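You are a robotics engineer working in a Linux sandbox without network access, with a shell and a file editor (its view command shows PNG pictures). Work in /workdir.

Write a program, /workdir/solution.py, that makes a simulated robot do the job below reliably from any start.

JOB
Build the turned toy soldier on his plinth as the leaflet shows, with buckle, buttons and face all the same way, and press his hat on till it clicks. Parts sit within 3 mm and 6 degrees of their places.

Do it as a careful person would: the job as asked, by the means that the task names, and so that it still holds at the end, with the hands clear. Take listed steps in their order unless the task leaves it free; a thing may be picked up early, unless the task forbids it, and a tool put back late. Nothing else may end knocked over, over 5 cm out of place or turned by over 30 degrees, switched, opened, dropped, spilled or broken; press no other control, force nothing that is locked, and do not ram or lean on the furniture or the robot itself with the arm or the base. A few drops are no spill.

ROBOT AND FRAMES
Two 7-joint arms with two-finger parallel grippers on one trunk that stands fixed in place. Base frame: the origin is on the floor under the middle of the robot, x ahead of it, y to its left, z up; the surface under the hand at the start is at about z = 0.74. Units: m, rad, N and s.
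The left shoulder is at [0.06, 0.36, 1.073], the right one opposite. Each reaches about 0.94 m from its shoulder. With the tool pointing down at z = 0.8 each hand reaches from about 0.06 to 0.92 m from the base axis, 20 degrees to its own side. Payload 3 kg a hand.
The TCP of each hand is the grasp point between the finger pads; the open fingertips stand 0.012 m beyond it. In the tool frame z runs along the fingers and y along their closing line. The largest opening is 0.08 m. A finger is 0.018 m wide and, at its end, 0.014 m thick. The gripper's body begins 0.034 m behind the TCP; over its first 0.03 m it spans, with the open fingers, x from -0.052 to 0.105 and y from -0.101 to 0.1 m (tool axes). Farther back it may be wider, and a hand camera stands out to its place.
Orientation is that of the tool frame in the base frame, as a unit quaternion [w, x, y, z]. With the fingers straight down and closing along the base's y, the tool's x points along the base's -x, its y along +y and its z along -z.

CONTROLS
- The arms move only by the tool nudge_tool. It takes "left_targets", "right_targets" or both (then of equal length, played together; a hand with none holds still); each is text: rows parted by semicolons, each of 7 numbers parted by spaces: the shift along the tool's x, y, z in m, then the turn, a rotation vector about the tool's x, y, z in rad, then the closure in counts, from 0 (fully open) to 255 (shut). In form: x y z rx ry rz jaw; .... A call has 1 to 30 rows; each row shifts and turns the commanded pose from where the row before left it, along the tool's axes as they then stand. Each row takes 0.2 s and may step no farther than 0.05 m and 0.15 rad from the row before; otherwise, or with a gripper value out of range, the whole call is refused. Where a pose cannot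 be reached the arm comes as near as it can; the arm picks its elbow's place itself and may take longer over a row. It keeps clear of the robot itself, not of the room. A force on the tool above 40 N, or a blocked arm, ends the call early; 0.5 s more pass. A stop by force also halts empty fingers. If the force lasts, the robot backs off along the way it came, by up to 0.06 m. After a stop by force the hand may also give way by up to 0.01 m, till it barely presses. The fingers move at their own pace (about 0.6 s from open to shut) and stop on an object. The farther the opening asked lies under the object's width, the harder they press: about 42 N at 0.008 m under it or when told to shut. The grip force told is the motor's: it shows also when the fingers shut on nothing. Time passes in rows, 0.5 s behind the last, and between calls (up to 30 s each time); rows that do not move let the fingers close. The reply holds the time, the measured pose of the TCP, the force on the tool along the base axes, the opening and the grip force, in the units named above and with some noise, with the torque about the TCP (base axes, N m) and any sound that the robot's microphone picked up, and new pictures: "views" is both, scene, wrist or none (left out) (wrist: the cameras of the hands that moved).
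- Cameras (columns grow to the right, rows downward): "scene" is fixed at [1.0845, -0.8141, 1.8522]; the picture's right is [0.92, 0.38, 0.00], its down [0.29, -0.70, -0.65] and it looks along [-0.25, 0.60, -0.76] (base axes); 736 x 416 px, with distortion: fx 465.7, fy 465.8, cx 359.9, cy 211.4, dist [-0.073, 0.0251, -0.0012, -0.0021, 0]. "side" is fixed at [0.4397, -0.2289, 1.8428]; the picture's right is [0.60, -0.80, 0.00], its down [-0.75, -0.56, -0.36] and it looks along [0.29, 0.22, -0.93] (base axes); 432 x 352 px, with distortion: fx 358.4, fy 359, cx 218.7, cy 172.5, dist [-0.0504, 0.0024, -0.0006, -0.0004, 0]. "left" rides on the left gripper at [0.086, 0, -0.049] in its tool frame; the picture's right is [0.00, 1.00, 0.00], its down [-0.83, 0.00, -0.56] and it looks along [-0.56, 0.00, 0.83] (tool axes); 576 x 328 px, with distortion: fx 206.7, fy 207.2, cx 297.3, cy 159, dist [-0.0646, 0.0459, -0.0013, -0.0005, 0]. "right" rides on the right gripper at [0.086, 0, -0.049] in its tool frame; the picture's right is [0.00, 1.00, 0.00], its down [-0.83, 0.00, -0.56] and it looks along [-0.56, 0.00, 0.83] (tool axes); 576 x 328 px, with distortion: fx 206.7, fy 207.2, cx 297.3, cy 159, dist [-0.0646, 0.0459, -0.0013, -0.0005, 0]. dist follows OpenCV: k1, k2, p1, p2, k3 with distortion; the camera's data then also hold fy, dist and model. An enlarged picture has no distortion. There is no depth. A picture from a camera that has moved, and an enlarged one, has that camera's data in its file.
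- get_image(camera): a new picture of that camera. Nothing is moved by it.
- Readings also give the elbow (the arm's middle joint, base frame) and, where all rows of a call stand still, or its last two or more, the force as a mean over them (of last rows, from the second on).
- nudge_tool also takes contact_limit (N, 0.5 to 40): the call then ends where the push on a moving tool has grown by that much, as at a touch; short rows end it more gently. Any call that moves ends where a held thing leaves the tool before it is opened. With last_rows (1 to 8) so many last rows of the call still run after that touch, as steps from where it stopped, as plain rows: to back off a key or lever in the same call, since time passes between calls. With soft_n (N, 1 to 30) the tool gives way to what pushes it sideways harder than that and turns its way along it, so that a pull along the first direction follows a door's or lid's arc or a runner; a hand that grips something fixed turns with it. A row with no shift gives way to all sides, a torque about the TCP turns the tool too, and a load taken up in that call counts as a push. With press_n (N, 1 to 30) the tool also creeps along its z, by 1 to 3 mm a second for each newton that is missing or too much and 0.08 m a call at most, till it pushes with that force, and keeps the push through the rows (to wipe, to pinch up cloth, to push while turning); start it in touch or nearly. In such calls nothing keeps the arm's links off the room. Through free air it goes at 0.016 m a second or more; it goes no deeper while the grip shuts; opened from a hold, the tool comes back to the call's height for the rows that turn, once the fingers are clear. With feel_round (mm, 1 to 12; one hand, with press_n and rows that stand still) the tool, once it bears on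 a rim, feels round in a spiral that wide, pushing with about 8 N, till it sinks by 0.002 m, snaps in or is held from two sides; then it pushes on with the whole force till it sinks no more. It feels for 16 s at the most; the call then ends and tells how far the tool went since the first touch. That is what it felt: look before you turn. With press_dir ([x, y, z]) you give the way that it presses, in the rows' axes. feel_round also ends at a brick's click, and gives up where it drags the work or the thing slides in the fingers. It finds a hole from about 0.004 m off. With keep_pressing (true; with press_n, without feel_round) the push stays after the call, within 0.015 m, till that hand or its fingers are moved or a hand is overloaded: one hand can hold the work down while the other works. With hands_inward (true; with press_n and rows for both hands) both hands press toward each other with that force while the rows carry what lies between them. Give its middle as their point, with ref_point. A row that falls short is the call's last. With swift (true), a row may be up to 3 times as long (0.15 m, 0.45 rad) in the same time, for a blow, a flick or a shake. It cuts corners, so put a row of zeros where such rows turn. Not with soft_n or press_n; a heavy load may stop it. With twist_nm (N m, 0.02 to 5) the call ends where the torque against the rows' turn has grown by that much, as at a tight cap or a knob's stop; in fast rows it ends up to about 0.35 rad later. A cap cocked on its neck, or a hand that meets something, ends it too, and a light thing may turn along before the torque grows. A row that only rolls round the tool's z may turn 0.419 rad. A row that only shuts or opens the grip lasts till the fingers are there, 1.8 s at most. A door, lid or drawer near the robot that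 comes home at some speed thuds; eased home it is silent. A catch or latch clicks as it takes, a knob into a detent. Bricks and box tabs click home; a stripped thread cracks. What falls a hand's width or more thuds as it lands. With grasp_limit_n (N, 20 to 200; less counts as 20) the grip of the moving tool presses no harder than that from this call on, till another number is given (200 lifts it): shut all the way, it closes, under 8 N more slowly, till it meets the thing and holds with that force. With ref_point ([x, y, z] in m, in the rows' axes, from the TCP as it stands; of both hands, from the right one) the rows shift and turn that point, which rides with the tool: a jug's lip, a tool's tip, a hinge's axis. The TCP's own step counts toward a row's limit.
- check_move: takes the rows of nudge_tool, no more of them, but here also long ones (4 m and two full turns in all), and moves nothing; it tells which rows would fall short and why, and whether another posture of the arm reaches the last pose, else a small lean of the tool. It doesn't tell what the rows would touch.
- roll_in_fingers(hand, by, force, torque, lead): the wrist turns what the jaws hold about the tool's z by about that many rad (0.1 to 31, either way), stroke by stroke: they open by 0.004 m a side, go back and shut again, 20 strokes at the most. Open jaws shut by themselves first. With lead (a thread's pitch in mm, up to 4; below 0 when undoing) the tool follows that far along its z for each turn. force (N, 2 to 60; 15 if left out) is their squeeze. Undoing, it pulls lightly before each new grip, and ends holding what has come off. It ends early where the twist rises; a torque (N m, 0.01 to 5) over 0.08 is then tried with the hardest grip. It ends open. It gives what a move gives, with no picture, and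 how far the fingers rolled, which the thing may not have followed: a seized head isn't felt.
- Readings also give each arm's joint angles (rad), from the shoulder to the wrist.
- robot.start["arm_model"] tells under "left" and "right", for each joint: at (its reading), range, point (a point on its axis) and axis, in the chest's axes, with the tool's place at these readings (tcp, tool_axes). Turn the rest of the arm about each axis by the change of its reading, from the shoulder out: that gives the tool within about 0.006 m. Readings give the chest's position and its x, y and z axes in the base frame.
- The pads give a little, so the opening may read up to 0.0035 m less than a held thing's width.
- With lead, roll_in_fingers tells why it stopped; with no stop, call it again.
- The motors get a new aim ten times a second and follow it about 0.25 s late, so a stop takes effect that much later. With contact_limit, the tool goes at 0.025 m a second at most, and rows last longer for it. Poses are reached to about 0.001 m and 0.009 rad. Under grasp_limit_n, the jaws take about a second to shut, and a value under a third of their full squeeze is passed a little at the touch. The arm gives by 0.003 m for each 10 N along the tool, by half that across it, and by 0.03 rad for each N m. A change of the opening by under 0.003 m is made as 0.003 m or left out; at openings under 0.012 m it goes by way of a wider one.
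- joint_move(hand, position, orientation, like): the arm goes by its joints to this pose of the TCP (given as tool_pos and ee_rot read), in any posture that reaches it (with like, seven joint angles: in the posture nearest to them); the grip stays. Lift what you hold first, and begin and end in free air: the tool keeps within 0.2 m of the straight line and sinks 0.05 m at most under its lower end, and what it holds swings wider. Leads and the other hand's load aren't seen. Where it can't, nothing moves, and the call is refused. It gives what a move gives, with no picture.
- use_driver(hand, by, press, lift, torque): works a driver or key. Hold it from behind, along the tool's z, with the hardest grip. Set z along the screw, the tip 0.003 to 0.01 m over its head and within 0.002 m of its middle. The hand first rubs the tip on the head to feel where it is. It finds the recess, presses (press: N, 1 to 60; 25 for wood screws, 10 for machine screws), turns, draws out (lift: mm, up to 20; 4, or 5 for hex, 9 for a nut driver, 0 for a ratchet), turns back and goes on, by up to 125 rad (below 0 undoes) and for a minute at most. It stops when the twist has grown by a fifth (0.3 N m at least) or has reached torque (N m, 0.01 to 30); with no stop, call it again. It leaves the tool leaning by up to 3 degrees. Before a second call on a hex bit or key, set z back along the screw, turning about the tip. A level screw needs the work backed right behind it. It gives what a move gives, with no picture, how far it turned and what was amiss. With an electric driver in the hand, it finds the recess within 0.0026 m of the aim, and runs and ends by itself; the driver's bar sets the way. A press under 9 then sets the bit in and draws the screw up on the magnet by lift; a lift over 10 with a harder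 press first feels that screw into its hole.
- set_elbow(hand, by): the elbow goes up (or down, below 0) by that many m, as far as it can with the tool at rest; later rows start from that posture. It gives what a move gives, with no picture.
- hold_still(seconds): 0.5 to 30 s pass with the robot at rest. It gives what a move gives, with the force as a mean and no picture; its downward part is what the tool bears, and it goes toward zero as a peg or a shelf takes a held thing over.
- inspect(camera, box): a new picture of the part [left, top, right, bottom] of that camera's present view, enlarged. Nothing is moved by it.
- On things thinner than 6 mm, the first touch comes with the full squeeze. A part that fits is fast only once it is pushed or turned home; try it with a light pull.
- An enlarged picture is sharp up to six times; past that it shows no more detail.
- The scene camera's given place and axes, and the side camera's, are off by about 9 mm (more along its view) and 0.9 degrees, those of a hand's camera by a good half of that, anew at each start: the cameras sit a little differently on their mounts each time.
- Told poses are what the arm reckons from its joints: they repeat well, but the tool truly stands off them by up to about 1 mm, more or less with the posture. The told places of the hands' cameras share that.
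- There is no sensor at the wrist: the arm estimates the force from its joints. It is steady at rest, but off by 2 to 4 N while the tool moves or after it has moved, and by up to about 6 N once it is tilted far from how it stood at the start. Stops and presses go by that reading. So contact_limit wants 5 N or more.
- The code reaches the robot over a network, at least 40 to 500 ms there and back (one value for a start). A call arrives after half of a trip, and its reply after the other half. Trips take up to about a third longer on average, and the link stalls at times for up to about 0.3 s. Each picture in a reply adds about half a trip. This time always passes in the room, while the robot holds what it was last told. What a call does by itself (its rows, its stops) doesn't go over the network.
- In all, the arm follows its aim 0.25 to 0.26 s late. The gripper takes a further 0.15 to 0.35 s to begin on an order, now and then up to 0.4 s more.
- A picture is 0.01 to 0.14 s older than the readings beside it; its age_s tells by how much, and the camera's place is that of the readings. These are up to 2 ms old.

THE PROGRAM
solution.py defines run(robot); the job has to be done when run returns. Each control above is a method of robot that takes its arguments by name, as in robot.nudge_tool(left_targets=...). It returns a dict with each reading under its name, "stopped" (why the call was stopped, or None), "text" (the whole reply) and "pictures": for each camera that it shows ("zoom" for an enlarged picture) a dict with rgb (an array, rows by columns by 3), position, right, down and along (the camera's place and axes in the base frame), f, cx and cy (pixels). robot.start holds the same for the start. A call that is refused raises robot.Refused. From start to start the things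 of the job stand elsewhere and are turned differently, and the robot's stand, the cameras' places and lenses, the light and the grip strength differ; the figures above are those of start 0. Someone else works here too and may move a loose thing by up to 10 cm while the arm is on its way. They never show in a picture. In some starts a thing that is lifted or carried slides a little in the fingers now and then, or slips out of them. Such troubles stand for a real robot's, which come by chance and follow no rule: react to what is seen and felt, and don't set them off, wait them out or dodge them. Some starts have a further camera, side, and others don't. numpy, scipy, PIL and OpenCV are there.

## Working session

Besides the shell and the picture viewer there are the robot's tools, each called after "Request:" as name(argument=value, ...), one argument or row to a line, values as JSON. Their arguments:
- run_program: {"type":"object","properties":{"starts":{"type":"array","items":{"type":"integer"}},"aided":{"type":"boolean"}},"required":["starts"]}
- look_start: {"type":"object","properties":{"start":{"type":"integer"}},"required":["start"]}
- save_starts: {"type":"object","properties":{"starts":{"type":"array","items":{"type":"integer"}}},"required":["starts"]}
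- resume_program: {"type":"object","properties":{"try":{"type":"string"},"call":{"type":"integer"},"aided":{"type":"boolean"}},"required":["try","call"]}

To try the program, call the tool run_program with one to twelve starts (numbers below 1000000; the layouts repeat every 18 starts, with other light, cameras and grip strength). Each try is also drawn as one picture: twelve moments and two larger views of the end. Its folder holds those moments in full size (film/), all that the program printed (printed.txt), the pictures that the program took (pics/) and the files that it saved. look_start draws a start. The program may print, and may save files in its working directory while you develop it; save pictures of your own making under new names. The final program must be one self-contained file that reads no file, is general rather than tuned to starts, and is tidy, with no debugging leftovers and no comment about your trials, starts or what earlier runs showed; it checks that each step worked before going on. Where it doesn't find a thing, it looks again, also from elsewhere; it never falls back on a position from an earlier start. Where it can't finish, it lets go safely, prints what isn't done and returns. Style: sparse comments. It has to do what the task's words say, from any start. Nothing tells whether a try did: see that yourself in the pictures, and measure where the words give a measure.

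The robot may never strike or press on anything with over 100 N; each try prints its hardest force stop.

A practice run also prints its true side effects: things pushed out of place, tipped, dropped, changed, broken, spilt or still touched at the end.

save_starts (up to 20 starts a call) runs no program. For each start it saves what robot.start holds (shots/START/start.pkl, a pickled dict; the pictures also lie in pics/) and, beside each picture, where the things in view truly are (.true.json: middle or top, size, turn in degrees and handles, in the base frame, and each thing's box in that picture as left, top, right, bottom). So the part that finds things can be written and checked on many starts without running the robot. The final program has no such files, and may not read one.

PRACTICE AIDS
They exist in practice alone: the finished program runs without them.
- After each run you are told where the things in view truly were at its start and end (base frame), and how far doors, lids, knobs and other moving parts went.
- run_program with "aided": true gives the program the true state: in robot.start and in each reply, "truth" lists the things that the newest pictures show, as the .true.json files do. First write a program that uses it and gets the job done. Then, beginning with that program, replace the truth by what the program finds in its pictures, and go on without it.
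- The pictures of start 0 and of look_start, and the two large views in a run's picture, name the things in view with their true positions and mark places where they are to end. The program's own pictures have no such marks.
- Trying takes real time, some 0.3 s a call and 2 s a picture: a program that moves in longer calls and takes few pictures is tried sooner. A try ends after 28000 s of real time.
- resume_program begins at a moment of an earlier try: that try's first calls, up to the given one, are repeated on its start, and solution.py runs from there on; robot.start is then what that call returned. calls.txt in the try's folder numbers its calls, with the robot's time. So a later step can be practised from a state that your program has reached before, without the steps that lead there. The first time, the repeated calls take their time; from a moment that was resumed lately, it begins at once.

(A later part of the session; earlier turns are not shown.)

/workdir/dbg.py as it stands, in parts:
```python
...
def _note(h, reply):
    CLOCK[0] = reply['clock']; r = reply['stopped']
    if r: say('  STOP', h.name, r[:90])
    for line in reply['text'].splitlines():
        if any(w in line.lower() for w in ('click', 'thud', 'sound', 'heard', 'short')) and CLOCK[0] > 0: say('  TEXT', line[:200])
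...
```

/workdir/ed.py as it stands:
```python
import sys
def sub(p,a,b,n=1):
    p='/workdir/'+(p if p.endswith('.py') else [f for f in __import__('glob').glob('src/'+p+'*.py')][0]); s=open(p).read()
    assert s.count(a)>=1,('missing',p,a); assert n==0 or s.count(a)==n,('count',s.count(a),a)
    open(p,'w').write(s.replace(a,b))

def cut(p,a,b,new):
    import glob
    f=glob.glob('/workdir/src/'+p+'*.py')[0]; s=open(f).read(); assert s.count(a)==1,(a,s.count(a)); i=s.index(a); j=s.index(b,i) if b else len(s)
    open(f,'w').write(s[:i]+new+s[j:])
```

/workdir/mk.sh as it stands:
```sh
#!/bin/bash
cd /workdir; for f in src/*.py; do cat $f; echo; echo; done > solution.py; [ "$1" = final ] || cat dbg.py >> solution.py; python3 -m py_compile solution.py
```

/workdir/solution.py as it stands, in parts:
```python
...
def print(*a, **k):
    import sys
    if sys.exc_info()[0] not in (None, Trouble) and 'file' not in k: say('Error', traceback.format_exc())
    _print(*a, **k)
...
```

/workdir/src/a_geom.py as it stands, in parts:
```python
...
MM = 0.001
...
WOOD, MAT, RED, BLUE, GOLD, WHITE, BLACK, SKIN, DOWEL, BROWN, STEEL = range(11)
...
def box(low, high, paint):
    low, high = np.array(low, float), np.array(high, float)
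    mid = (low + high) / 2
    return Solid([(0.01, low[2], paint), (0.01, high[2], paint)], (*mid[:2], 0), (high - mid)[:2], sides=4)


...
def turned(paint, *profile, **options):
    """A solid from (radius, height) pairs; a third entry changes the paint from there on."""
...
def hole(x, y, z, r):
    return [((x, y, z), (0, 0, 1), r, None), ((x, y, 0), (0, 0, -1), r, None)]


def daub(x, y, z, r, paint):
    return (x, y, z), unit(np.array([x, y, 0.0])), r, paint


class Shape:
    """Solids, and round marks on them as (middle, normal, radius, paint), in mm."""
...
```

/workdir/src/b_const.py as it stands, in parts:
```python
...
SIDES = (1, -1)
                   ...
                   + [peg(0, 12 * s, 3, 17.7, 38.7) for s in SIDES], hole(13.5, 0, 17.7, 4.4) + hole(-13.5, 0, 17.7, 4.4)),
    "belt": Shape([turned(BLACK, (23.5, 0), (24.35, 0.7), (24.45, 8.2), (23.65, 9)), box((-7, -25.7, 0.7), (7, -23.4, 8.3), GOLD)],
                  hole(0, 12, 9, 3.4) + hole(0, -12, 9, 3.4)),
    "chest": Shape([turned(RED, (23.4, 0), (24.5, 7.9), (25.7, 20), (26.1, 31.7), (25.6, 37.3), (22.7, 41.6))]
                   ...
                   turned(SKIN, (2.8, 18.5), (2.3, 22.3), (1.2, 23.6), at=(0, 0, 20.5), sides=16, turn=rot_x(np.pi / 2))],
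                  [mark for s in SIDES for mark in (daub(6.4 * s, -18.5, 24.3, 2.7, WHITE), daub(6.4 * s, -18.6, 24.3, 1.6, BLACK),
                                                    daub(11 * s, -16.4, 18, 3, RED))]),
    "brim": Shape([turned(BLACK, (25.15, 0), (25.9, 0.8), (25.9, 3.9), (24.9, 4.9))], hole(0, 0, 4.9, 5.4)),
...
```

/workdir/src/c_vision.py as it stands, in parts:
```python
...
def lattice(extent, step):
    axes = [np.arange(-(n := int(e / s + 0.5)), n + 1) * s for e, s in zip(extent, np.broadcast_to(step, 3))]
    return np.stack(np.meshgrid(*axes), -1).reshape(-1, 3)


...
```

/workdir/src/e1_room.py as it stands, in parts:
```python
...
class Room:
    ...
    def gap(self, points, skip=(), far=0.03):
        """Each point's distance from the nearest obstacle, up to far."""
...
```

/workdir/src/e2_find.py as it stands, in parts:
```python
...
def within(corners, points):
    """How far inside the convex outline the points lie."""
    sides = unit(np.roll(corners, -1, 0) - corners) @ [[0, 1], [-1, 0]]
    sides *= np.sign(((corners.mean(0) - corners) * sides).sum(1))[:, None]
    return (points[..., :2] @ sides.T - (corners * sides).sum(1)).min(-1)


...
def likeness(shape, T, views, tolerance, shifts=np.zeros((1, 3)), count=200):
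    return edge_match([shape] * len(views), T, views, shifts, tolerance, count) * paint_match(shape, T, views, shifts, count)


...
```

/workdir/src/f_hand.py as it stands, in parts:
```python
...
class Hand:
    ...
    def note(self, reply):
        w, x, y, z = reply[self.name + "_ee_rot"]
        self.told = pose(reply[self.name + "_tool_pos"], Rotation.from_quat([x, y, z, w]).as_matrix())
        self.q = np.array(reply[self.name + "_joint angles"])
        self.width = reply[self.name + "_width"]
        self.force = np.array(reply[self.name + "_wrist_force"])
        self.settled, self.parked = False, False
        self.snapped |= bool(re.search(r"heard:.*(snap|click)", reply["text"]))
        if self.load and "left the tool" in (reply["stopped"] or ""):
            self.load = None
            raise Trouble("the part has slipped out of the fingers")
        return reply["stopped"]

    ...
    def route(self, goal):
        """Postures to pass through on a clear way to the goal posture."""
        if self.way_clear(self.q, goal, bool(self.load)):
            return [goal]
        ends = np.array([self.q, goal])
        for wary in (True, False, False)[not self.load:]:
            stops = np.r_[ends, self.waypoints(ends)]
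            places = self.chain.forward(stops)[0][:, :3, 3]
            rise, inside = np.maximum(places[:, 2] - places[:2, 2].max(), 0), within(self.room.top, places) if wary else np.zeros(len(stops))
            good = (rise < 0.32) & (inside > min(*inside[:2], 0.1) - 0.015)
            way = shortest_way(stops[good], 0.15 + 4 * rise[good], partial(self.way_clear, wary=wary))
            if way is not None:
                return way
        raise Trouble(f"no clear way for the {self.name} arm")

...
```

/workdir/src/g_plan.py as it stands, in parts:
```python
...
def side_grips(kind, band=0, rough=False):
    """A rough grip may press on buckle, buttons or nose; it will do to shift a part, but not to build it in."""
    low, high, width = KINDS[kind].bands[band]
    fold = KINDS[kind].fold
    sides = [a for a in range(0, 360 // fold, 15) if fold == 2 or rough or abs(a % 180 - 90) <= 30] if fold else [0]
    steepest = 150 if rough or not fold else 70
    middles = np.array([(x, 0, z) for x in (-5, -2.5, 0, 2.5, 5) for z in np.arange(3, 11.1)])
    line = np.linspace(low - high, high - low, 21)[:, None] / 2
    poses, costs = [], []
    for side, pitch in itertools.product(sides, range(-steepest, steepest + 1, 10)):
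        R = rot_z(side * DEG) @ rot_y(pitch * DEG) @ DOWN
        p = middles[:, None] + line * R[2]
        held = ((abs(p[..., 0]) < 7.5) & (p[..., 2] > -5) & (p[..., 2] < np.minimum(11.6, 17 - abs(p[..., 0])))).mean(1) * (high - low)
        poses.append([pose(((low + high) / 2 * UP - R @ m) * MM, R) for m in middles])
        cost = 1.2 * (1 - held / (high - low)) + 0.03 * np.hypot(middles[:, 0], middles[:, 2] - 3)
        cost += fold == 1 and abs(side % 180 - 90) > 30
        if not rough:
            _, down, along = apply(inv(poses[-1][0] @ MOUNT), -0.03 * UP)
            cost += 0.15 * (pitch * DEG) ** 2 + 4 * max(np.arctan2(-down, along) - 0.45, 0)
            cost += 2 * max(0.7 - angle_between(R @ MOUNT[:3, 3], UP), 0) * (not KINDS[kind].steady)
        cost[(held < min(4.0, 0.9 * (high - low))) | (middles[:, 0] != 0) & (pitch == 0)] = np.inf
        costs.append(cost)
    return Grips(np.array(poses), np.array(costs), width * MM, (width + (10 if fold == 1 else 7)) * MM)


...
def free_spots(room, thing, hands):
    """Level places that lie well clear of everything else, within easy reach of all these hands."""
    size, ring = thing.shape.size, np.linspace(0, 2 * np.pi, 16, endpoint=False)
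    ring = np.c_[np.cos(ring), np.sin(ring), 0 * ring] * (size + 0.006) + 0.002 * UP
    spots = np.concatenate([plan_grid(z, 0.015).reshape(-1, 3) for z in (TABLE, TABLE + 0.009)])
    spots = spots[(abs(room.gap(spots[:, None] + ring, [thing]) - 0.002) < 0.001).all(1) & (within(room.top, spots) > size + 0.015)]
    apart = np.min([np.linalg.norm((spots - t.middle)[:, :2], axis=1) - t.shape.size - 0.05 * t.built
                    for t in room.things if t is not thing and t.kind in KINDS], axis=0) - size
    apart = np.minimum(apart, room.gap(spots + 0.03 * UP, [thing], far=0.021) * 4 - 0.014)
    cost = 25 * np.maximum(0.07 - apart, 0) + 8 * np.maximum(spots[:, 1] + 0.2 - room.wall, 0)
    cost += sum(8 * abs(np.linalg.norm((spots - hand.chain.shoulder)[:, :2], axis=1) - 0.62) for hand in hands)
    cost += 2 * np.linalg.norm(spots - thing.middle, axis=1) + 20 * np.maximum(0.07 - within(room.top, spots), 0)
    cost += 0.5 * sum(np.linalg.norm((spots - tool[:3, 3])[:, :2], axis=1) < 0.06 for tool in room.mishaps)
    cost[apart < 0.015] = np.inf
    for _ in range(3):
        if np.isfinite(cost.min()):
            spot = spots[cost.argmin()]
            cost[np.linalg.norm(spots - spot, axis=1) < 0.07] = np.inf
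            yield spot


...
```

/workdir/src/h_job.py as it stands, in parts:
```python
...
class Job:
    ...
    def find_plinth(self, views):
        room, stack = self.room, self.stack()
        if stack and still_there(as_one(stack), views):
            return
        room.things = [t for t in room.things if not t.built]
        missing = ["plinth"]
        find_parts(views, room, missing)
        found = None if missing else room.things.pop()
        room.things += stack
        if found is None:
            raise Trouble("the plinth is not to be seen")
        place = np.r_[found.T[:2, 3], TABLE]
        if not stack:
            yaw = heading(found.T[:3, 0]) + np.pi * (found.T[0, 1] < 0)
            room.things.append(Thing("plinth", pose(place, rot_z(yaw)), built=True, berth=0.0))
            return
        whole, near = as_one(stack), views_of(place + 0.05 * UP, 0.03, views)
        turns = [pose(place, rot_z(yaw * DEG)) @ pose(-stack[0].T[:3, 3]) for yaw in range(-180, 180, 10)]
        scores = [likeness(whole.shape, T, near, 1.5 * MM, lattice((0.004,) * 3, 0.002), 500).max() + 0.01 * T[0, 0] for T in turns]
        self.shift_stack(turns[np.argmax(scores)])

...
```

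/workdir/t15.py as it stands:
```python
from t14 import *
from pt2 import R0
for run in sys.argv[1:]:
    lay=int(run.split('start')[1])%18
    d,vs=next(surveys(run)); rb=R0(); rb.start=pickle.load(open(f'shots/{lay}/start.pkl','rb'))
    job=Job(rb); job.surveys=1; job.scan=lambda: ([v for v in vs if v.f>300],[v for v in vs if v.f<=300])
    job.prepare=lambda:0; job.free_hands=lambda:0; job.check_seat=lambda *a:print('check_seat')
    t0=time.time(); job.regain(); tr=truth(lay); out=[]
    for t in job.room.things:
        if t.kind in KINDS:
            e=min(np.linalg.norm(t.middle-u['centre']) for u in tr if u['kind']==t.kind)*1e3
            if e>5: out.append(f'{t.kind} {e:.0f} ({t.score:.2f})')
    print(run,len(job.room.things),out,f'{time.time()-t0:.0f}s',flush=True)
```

```bash
cd /workdir; ./mk.sh final; cat src/a_geom.py; sed -n 1,60p src/c_vision.py; cat src/d_kin.py; awk 'length>130{print FILENAME": "FNR": "length}' src/*.py; python3 - <<'EOF'
import ast,re,collections
s=open('solution.py').read(); t=ast.parse(s)
names=collections.Counter(re.findall(r'\w+',s))
for n in ast.walk(t):
    if isinstance(n,(ast.FunctionDef,ast.ClassDef)) and names[n.name]<2: print('unused def',n.name)
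    if isinstance(n,(ast.Import,ast.ImportFrom)):
        for a in n.names:
            if names[(a.asname or a.name).split('.')[0]]<2: print('unused import',a.name)
    if isinstance(n,ast.Attribute) and isinstance(n.ctx,ast.Store):
        if not any(isinstance(m,ast.Attribute) and m.attr==n.attr and isinstance(m.ctx,ast.Load) for m in ast.walk(t)): print('unused attr',n.attr)
    if isinstance(n,ast.FunctionDef):
        st={m.id for m in ast.walk(n) if isinstance(m,ast.Name) and isinstance(m.ctx,ast.Store)}|{a.arg for a in n.args.args}; ld={m.id for m in ast.walk(n) if isinstance(m,ast.Name) and isinstance(m.ctx,ast.Load)}
        if st-ld-{'_','self'}: print('unused local',n.name,st-ld-{'_','self'})
for n in t.body:
    if isinstance(n,ast.Assign):
        for m in ast.walk(n.targets[0]):
            if isinstance(m,ast.Name) and names[m.id]<2: print('unused const',m.id)
EOF
```

```text
import contextlib
import itertools
import re
from dataclasses import dataclass
from functools import cached_property, lru_cache, partial

import cv2
import numpy as np
from scipy.sparse.csgraph import dijkstra
from scipy.spatial.transform import Rotation

MM = 0.001
DEG = np.pi / 180
UP = np.array([0.0, 0.0, 1.0])


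# ---------------------------------------------------------------- poses

def unit(v):
    return v / np.maximum(np.linalg.norm(v, axis=-1, keepdims=True), 1e-12)


def rot(vec):
    return Rotation.from_rotvec(vec).as_matrix()


def rotvec(R):
    return Rotation.from_matrix(R).as_rotvec()


def rot_x(a):
    return rot([a, 0, 0])


def rot_y(a):
    return rot([0, a, 0])


def rot_z(a):
    return rot([0, 0, a])


def squared(M):
    u, _, v = np.linalg.svd(M)
    return u @ v


def pose(p=(0, 0, 0), R=None):
    T = np.eye(4)
    T[:3, 3] = p
    if R is not None:
        T[:3, :3] = R
    return T


def inv(T):
    return pose(-T[:3, :3].T @ T[:3, 3], T[:3, :3].T)


def apply(T, points):
    return np.asarray(points) @ T[:3, :3].T + T[:3, 3]


def shifted(T, by):
    return pose(T[:3, 3] + by, T[:3, :3])


def heading(v):
    return np.arctan2(v[1], v[0])


def wrap(a):
    return (a + np.pi) % (2 * np.pi) - np.pi


def angle_between(a, b):
    return np.arccos(np.clip(unit(a) @ unit(b), -1, 1))


def swing(a, b):
    """The shortest turn that takes direction a to direction b."""
    axis = np.cross(a, b)
    if np.linalg.norm(axis) < 1e-9:
        axis = np.cross(a, [0.6, 0.8, 0.1])
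    return rot(unit(axis) * angle_between(a, b))


# ---------------------------------------------------------------- shapes

WOOD, MAT, RED, BLUE, GOLD, WHITE, BLACK, SKIN, DOWEL, BROWN, STEEL = range(11)


class Solid:
    """A profile of (radius, height, paint) in mm, swept round a point, a line or a rectangle."""

    def __init__(self, profile, at=(0, 0, 0), core=(0, 0), sides=48, turn=None):
        profile = np.array(profile, float)
        self.r, self.z = profile[:, 0] * MM, profile[:, 1] * MM
        self.paint = profile[:, 2].astype(int)
        self.core = np.array(core) * MM
        self.frame = pose(np.array(at) * MM, turn)
        self.sides = sides

    def distance(self, points):
        p = (points - self.frame[:3, 3]) @ self.frame[:3, :3]
        dx, dy, z = abs(p[..., 0]) - self.core[0], abs(p[..., 1]) - self.core[1], p[..., 2]
        out = np.hypot(np.maximum(dx, 0), np.maximum(dy, 0)) + np.minimum(np.maximum(dx, dy), 0)
        out -= np.interp(z, self.z, self.r)
        up = np.maximum(self.z[0] - z, z - self.z[-1])
        return np.hypot(np.maximum(out, 0), np.maximum(up, 0)) + np.minimum(np.maximum(out, up), 0)

    def mesh(self):
        """Edges (ends, the normals of the faces beside them, crispness) and spots on the faces."""
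        a = (np.arange(self.sides) + 0.5) * 2 * np.pi / self.sides
        round_ = np.c_[np.cos(a), np.sin(a)] * (1 + np.pi ** 2 / 3 / self.sides ** 2)
        outline = self.r[:, None, None] * round_ + np.sign(round_) * self.core
        v = np.dstack([outline, np.repeat(self.z[:, None], self.sides, 1)])
        w = np.roll(v, -1, 1)
        walls = unit(np.cross(w[1:] - v[:-1], v[1:] - w[:-1]))
        cap = np.tile(UP, (1, self.sides, 1))
        faces = np.concatenate([-cap, walls, cap])
        paint = np.r_[self.paint[0], self.paint]
        rings = (v, w, faces[:-1], faces[1:], np.repeat((paint[:-1] != paint[1:])[:, None], self.sides, 1))
        seams = (v[:-1], v[1:], np.roll(walls, 1, 1), walls, np.zeros(walls.shape[:2], bool))
        p, q, n, m = (np.concatenate([x, y]).reshape(-1, 3) for x, y in zip(rings[:4], seams[:4]))
        painted = np.concatenate([rings[4], seams[4]]).ravel()
        crisp = np.where(painted, 1.0, 0.5 * ((n * m).sum(1) < 0.82))

        spots = []
        for k in range(len(self.z) - 1):
            rows = max(1, int(np.hypot(self.z[k + 1] - self.z[k], self.r[k + 1] - self.r[k]) / 0.004))
            for s in (np.arange(rows) + 0.5) / rows:
                for t in (0.5,) if self.sides > 4 and not self.core.any() else np.linspace(0.05, 0.95, 9):
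                    mix = [v[j] * (1 - t) + w[j] * t for j in (k, k + 1)]
                    area = np.linalg.norm(np.cross(w[k + 1] - v[k], v[k + 1] - w[k]), axis=1) / 2 / rows
                    area = area if self.sides > 4 and not self.core.any() else area / 9
                    spots.append(np.c_[mix[0] * (1 - s) + mix[1] * s, walls[k], area, 0 * area + self.paint[k]])
        half = self.core + self.r.max()
        step = max(0.002, np.sqrt(half[0] * half[1]) / 7)
        grid = np.array([(x, y, 0) for x in np.arange(step / 2 - half[0], half[0], step)
                         for y in np.arange(step / 2 - half[1], half[1], step)]).reshape(-1, 3)
        for k, way in ((0, -1), (-1, 1)):
            gap = np.linalg.norm(np.maximum(abs(grid[:, :2]) - self.core, 0), axis=1)
            g = grid[gap <= self.r[k]] + self.z[k] * UP
            spots.append(np.c_[g, np.tile([0, 0, way, step ** 2, self.paint[k]], (len(g), 1))])
        spots = np.concatenate(spots)
        R = self.frame[:3, :3].T
        spots[:, :3], spots[:, 3:6] = apply(self.frame, spots[:, :3]), spots[:, 3:6] @ R
        return np.c_[apply(self.frame, p), apply(self.frame, q), n @ R, m @ R, crisp], spots


def box(low, high, paint):
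    low, high = np.array(low, float), np.array(high, float)
    mid = (low + high) / 2
    return Solid([(0.01, low[2], paint), (0.01, high[2], paint)], (*mid[:2], 0), (high - mid)[:2], sides=4)


def ball(at, r, paint):
    a = np.linspace(0.1, np.pi - 0.1, 9)
    return Solid([(r * np.sin(t), -r * np.cos(t), paint) for t in a], at, sides=16)


def peg(x, y, r, z0, z1, chamfer=1.0):
    return Solid([(r, z0, DOWEL), (r, z1 - chamfer, DOWEL), (r - chamfer, z1, DOWEL)], (x, y, 0), sides=24)


def turned(paint, *profile, **options):
    """A solid from (radius, height) pairs; a third entry changes the paint from there on."""
    rows = []
    for r, z, *new in profile:
        paint = new[0] if new else paint
        rows.append((r, z, paint))
    return Solid(rows, **options)


def hole(x, y, z, r):
    return [((x, y, z), (0, 0, 1), r, None), ((x, y, 0), (0, 0, -1), r, None)]


def daub(x, y, z, r, paint):
    return (x, y, z), unit(np.array([x, y, 0.0])), r, paint


class Shape:
    """Solids, and round marks on them as (middle, normal, radius, paint), in mm."""

    def __init__(self, solids, marks=()):
        self.solids = solids
        edges, spots = map(list, zip(*(s.mesh() for s in solids)))
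        spots = np.concatenate(spots)
        spots = spots[self.distance(spots[:, :3] + spots[:, 3:6] * 0.3 * MM) > 0]
        a = np.linspace(0, 2 * np.pi, 25)
        for middle, normal, r, paint in marks:
            ring = (middle + r * np.c_[np.cos(a), np.sin(a), 0 * a] @ swing(UP, np.array(normal)).T) * MM
            edges.append(np.c_[ring[:-1], ring[1:], np.tile([*normal, *normal, 1], (24, 1))])
            spots = spots[np.linalg.norm(spots[:, :3] / MM - middle, axis=1) > r + 0.5]
            if paint is not None:
                spots = np.r_[spots, [np.r_[np.array(middle) * MM, normal, np.pi * (r * MM) ** 2, paint]]]
        self.edges, self.spots = np.concatenate(edges), spots
        ends = self.edges[:, :3]
        self.middle = (ends.min(0) + ends.max(0)) / 2
        self.size = np.linalg.norm(ends - self.middle, axis=1).max()
        self.height = ends[:, 2].max()

    @cached_property
    def corners(self):
        """Points a few millimetres apart along the sharp edges."""
        sharp = self.edges[self.edges[:, 12] > 0]
        points = np.concatenate([np.linspace(e[:3], e[3:6], int(np.linalg.norm(e[3:6] - e[:3]) / 0.005) + 1) for e in sharp])
        return points[np.unique(np.round(points / 0.004), axis=0, return_index=True)[1]]

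    def distance(self, points):
        return np.min([s.distance(points) for s in self.solids], axis=0)
# ---------------------------------------------------------------- pictures

class View:
    """An undistorted picture, its camera's pose, and the things known to stand in the way."""

    def __init__(self, rgb, f, centre, camera, blockers=(), wood=None, tool=None):
        self.rgb, self.f, self.centre, self.camera = rgb, f, np.array(centre), camera
        self.blockers, self.wood, self.tool = list(blockers), wood, tool
        self.smooth = cv2.GaussianBlur(rgb.astype(np.float32), (0, 0), 0.7)
        self.fields = {}

    def behind(self, things):
        """The same view with these things in the way as well."""
        return View(self.rgb, self.f, self.centre, self.camera, self.blockers + [(t.shape, t.T) for t in things], self.wood)

    def project(self, points):
        p = (points - self.camera[:3, 3]) @ self.camera[:3, :3]
        return self.centre + self.f * p[..., :2] / np.maximum(p[..., 2:], 1e-3)

    def scale(self, point):
        """Pixels for each metre at the point."""
        return self.f / max((point - self.camera[:3, 3]) @ self.camera[:3, 2], 0.02)

    def slopes(self, points, normal):
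        """How fast each point's image moves along its normal as the point moves."""
        p = (points - self.camera[:3, 3]) @ self.camera[:3, :3]
        return self.f / p[:, 2:] * np.c_[normal, -(normal * p[:, :2]).sum(1) / p[:, 2]] @ self.camera[:3, :3].T

    def tints(self):
        r, g, b = np.moveaxis(np.log(cv2.GaussianBlur(self.smooth, (0, 0), 0.6) + 6), -1, 0)
        return np.dstack([b - r, r + b - 2 * g, (r + g + b) / 3])

    @cached_property
    def paints(self):
        """For each paint and pixel: how likely that paint is, beside the likeliest."""
        tints = self.tints() - self.wood
        odds = np.array([(1 + (((tints - p[:3]) / p[3:]) ** 2).sum(2) / 8) ** -5 / p[3:].prod() ** 0.7 for p in PAINTS])
        return np.sqrt(odds / odds.max(0)).astype(np.float16)

    def edge_field(self, tolerance):
        """For eight directions: how clear an edge lies within so many pixels."""
        if tolerance not in self.fields:
            dx, dy = (cv2.Sobel(self.smooth, -1, k, 1 - k) / 8 for k in (1, 0))
            angles = np.arange(8) * np.pi / 8
            strength = np.array([contrast(dx * np.cos(a) + dy * np.sin(a), self.smooth) for a in angles], np.float32)
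            clear = strength ** 2 / (1 + strength ** 2) * (strength > 0.9 * strength.max(0))
            disc = cv2.getStructuringElement(cv2.MORPH_ELLIPSE, (2 * tolerance + 1,) * 2)
            field = np.array([cv2.GaussianBlur(cv2.dilate(c, disc), (0, 0), 0.5 * tolerance) for c in clear])
            field[:, (0, -1)] = field[:, :, (0, -1)] = 0.3
            self.fields[tolerance] = field.astype(np.float16)
        return self.fields[tolerance]

    def inside(self, uv, margin=2):
        h, w = self.rgb.shape[:2]
        return (uv[..., 0] > margin) & (uv[..., 0] < w - 1 - margin) & (uv[..., 1] > margin) & (uv[..., 1] < h - 1 - margin)


def contrast(change, colour):
    """A change of colour, measured by the faintest that counts as an edge."""
    grey = change.mean(-1)
# ---------------------------------------------------------------- the arms' geometry

class Chain:
    """One arm's joints. All methods take many postures at once."""

    def __init__(self, model, chest):
        self.at = np.array(model["at"])
        self.low, self.high = np.array(model["range"]).T
        self.points = apply(chest, model["point"])
        self.axes = unit(np.array(model["axis"]) @ chest[:3, :3].T)
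        self.tool = chest @ pose(model["tcp"], squared(np.array(model["tool_axes"]).T))
        self.shoulder = self.points[0]
        self.skews = np.cross(np.eye(3), self.axes[:, None])

    def forward(self, q):
        """The tool's pose, and each joint's point and axis."""
        turn = q - self.at
        R, p = np.tile(np.eye(3), (len(q), 1, 1)), np.zeros((len(q), 3))
        points, axes = [], []
        for k, K in enumerate(self.skews):
            points.append(p + R @ self.points[k])
            axes.append(R @ self.axes[k])
            s, c = np.sin(turn[:, k, None, None]), np.cos(turn[:, k, None, None])
            R = R @ (np.eye(3) + s * K + (1 - c) * (K @ K))
            p = points[-1] - R @ self.points[k]
        T = np.tile(np.eye(4), (len(q), 1, 1))
        T[:, :3, :3], T[:, :3, 3] = R @ self.tool[:3, :3], p + R @ self.tool[:3, 3]
        return T, np.stack(points, 1), np.stack(axes, 1)

    def solve(self, targets, q, rounds=30, margin=0.07):
        """Postures near q that reach the targets, and whether they do."""
        low, high = self.low + margin, self.high - margin
        low[3] = ELBOW_STRAIGHTEST + margin
        q = np.clip(q, low, high)
        scale = np.array([1, 1, 1, 0.2, 0.2, 0.2])
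        for k in range(rounds + 1):
            T, points, axes = self.forward(q)
            miss = np.c_[targets[..., :3, 3] - T[:, :3, 3],
                         rotvec(targets[..., :3, :3] @ T[:, :3, :3].transpose(0, 2, 1))] * scale
            reached = np.linalg.norm(miss, axis=1) < 0.3 * MM
            if k == rounds or reached.all():
                return q, reached
            J = np.dstack([np.cross(axes, T[:, None, :3, 3] - points), axes]) * scale
            damping = (2e-5 + 0.05 * (miss ** 2).sum(1))[:, None, None] * np.eye(6)
            for _ in range(2):
                step = (J @ np.linalg.solve(J.transpose(0, 2, 1) @ J + damping, miss[..., None]))[..., 0]
                J = J * ~(((q <= low) & (step < 0)) | ((q >= high) & (step > 0)))[..., None]
            q = np.clip(q + np.clip(step, -0.5, 0.5), low, high)
src/b_const.py: 16: 131
src/b_const.py: 30: 131
src/f_hand.py: 200: 141
src/g_plan.py: 25: 135
src/g_plan.py: 193: 132
src/h_job.py: 164: 132
unused def run
unused def __post_init__
unused attr force
```

```bash
cd /workdir; cat > /tmp/e.py <<'EOF'
from ed import *
sub('a', 'import contextlib\n', '''"""Builds the toy soldier: finds each part with the hand cameras, sets it on its pegs, and looks whether it sits."""
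import contextlib
''')
sub('b', '''    "belt": Shape([turned(BLACK, (23.5, 0), (24.35, 0.7), (24.45, 8.2), (23.65, 9)), box((-7, -25.7, 0.7), (7, -23.4, 8.3), GOLD)],
                  hole(0, 12, 9, 3.4) + hole(0, -12, 9, 3.4)),''', '''    "belt": Shape([turned(BLACK, (23.5, 0), (24.35, 0.7), (24.45, 8.2), (23.65, 9)),
                   box((-7, -25.7, 0.7), (7, -23.4, 8.3), GOLD)], hole(0, 12, 9, 3.4) + hole(0, -12, 9, 3.4)),''')
sub('b', '''                  [mark for s in SIDES for mark in (daub(6.4 * s, -18.5, 24.3, 2.7, WHITE), daub(6.4 * s, -18.6, 24.3, 1.6, BLACK),
                                                    daub(11 * s, -16.4, 18, 3, RED))]),''', '''                  [mark for s in SIDES for mark in (daub(6.4 * s, -18.5, 24.3, 2.7, WHITE),
                                                    daub(6.4 * s, -18.6, 24.3, 1.6, BLACK), daub(11 * s, -16.4, 18, 3, RED))]),''')
sub('f', '''            rise, inside = np.maximum(places[:, 2] - places[:2, 2].max(), 0), within(self.room.top, places) if wary else np.zeros(len(stops))
''', '''            rise = np.maximum(places[:, 2] - places[:2, 2].max(), 0)
            inside = within(self.room.top, places) if wary else np.zeros(len(stops))
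''')
sub('f', '''        self.force = np.array(reply[self.name + "_wrist_force"])
''', '')
sub('dbg.py', "    CLOCK[0] = reply['clock'];", "    h.force = np.array(reply[h.name + '_wrist_force']); CLOCK[0] = reply['clock'];")
sub('g', '''        held = ((abs(p[..., 0]) < 7.5) & (p[..., 2] > -5) & (p[..., 2] < np.minimum(11.6, 17 - abs(p[..., 0])))).mean(1) * (high - low)
''', '''        on_pad = (abs(p[..., 0]) < 7.5) & (p[..., 2] > -5) & (p[..., 2] < np.minimum(11.6, 17 - abs(p[..., 0])))
        held = on_pad.mean(1) * (high - low)
''')
sub('g', '''    spots = spots[(abs(room.gap(spots[:, None] + ring, [thing]) - 0.002) < 0.001).all(1) & (within(room.top, spots) > size + 0.015)]
''', '''    level = (abs(room.gap(spots[:, None] + ring, [thing]) - 0.002) < 0.001).all(1)
    spots = spots[level & (within(room.top, spots) > size + 0.015)]
''')
sub('h', '''        scores = [likeness(whole.shape, T, near, 1.5 * MM, lattice((0.004,) * 3, 0.002), 500).max() + 0.01 * T[0, 0] for T in turns]
''', '''        shifts = lattice((0.004,) * 3, 0.002)
        scores = [likeness(whole.shape, T, near, 1.5 * MM, shifts, 500).max() + 0.01 * T[0, 0] for T in turns]
''')
EOF
python3 - < /tmp/e.py; ./mk.sh; awk 'length>130{print FILENAME": "FNR": "length}' src/*.py; python3 -c "import solution; print('ok')"; python3 pt.py 4; python3 t15.py 031_start92 | tail -5 | cut -c1-200
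```

```text
ok
4 42s leg 1.4/-60°/6 | [shift 4.4 w72 o80 15s from [ 0.87 -0.16  0.76] [0.1 1.  0.1]] | arm 1.3/50°/12 | [shift 4.0 w21 o28 0s from [ 0.85 -0.06  0.75] [ 0.3  0.9 -0.1]]
031_start92 18 ['yoke 6 (0.88)', 'brim 14 (0.61)', 'leg 7 (0.72)'] 38s
```

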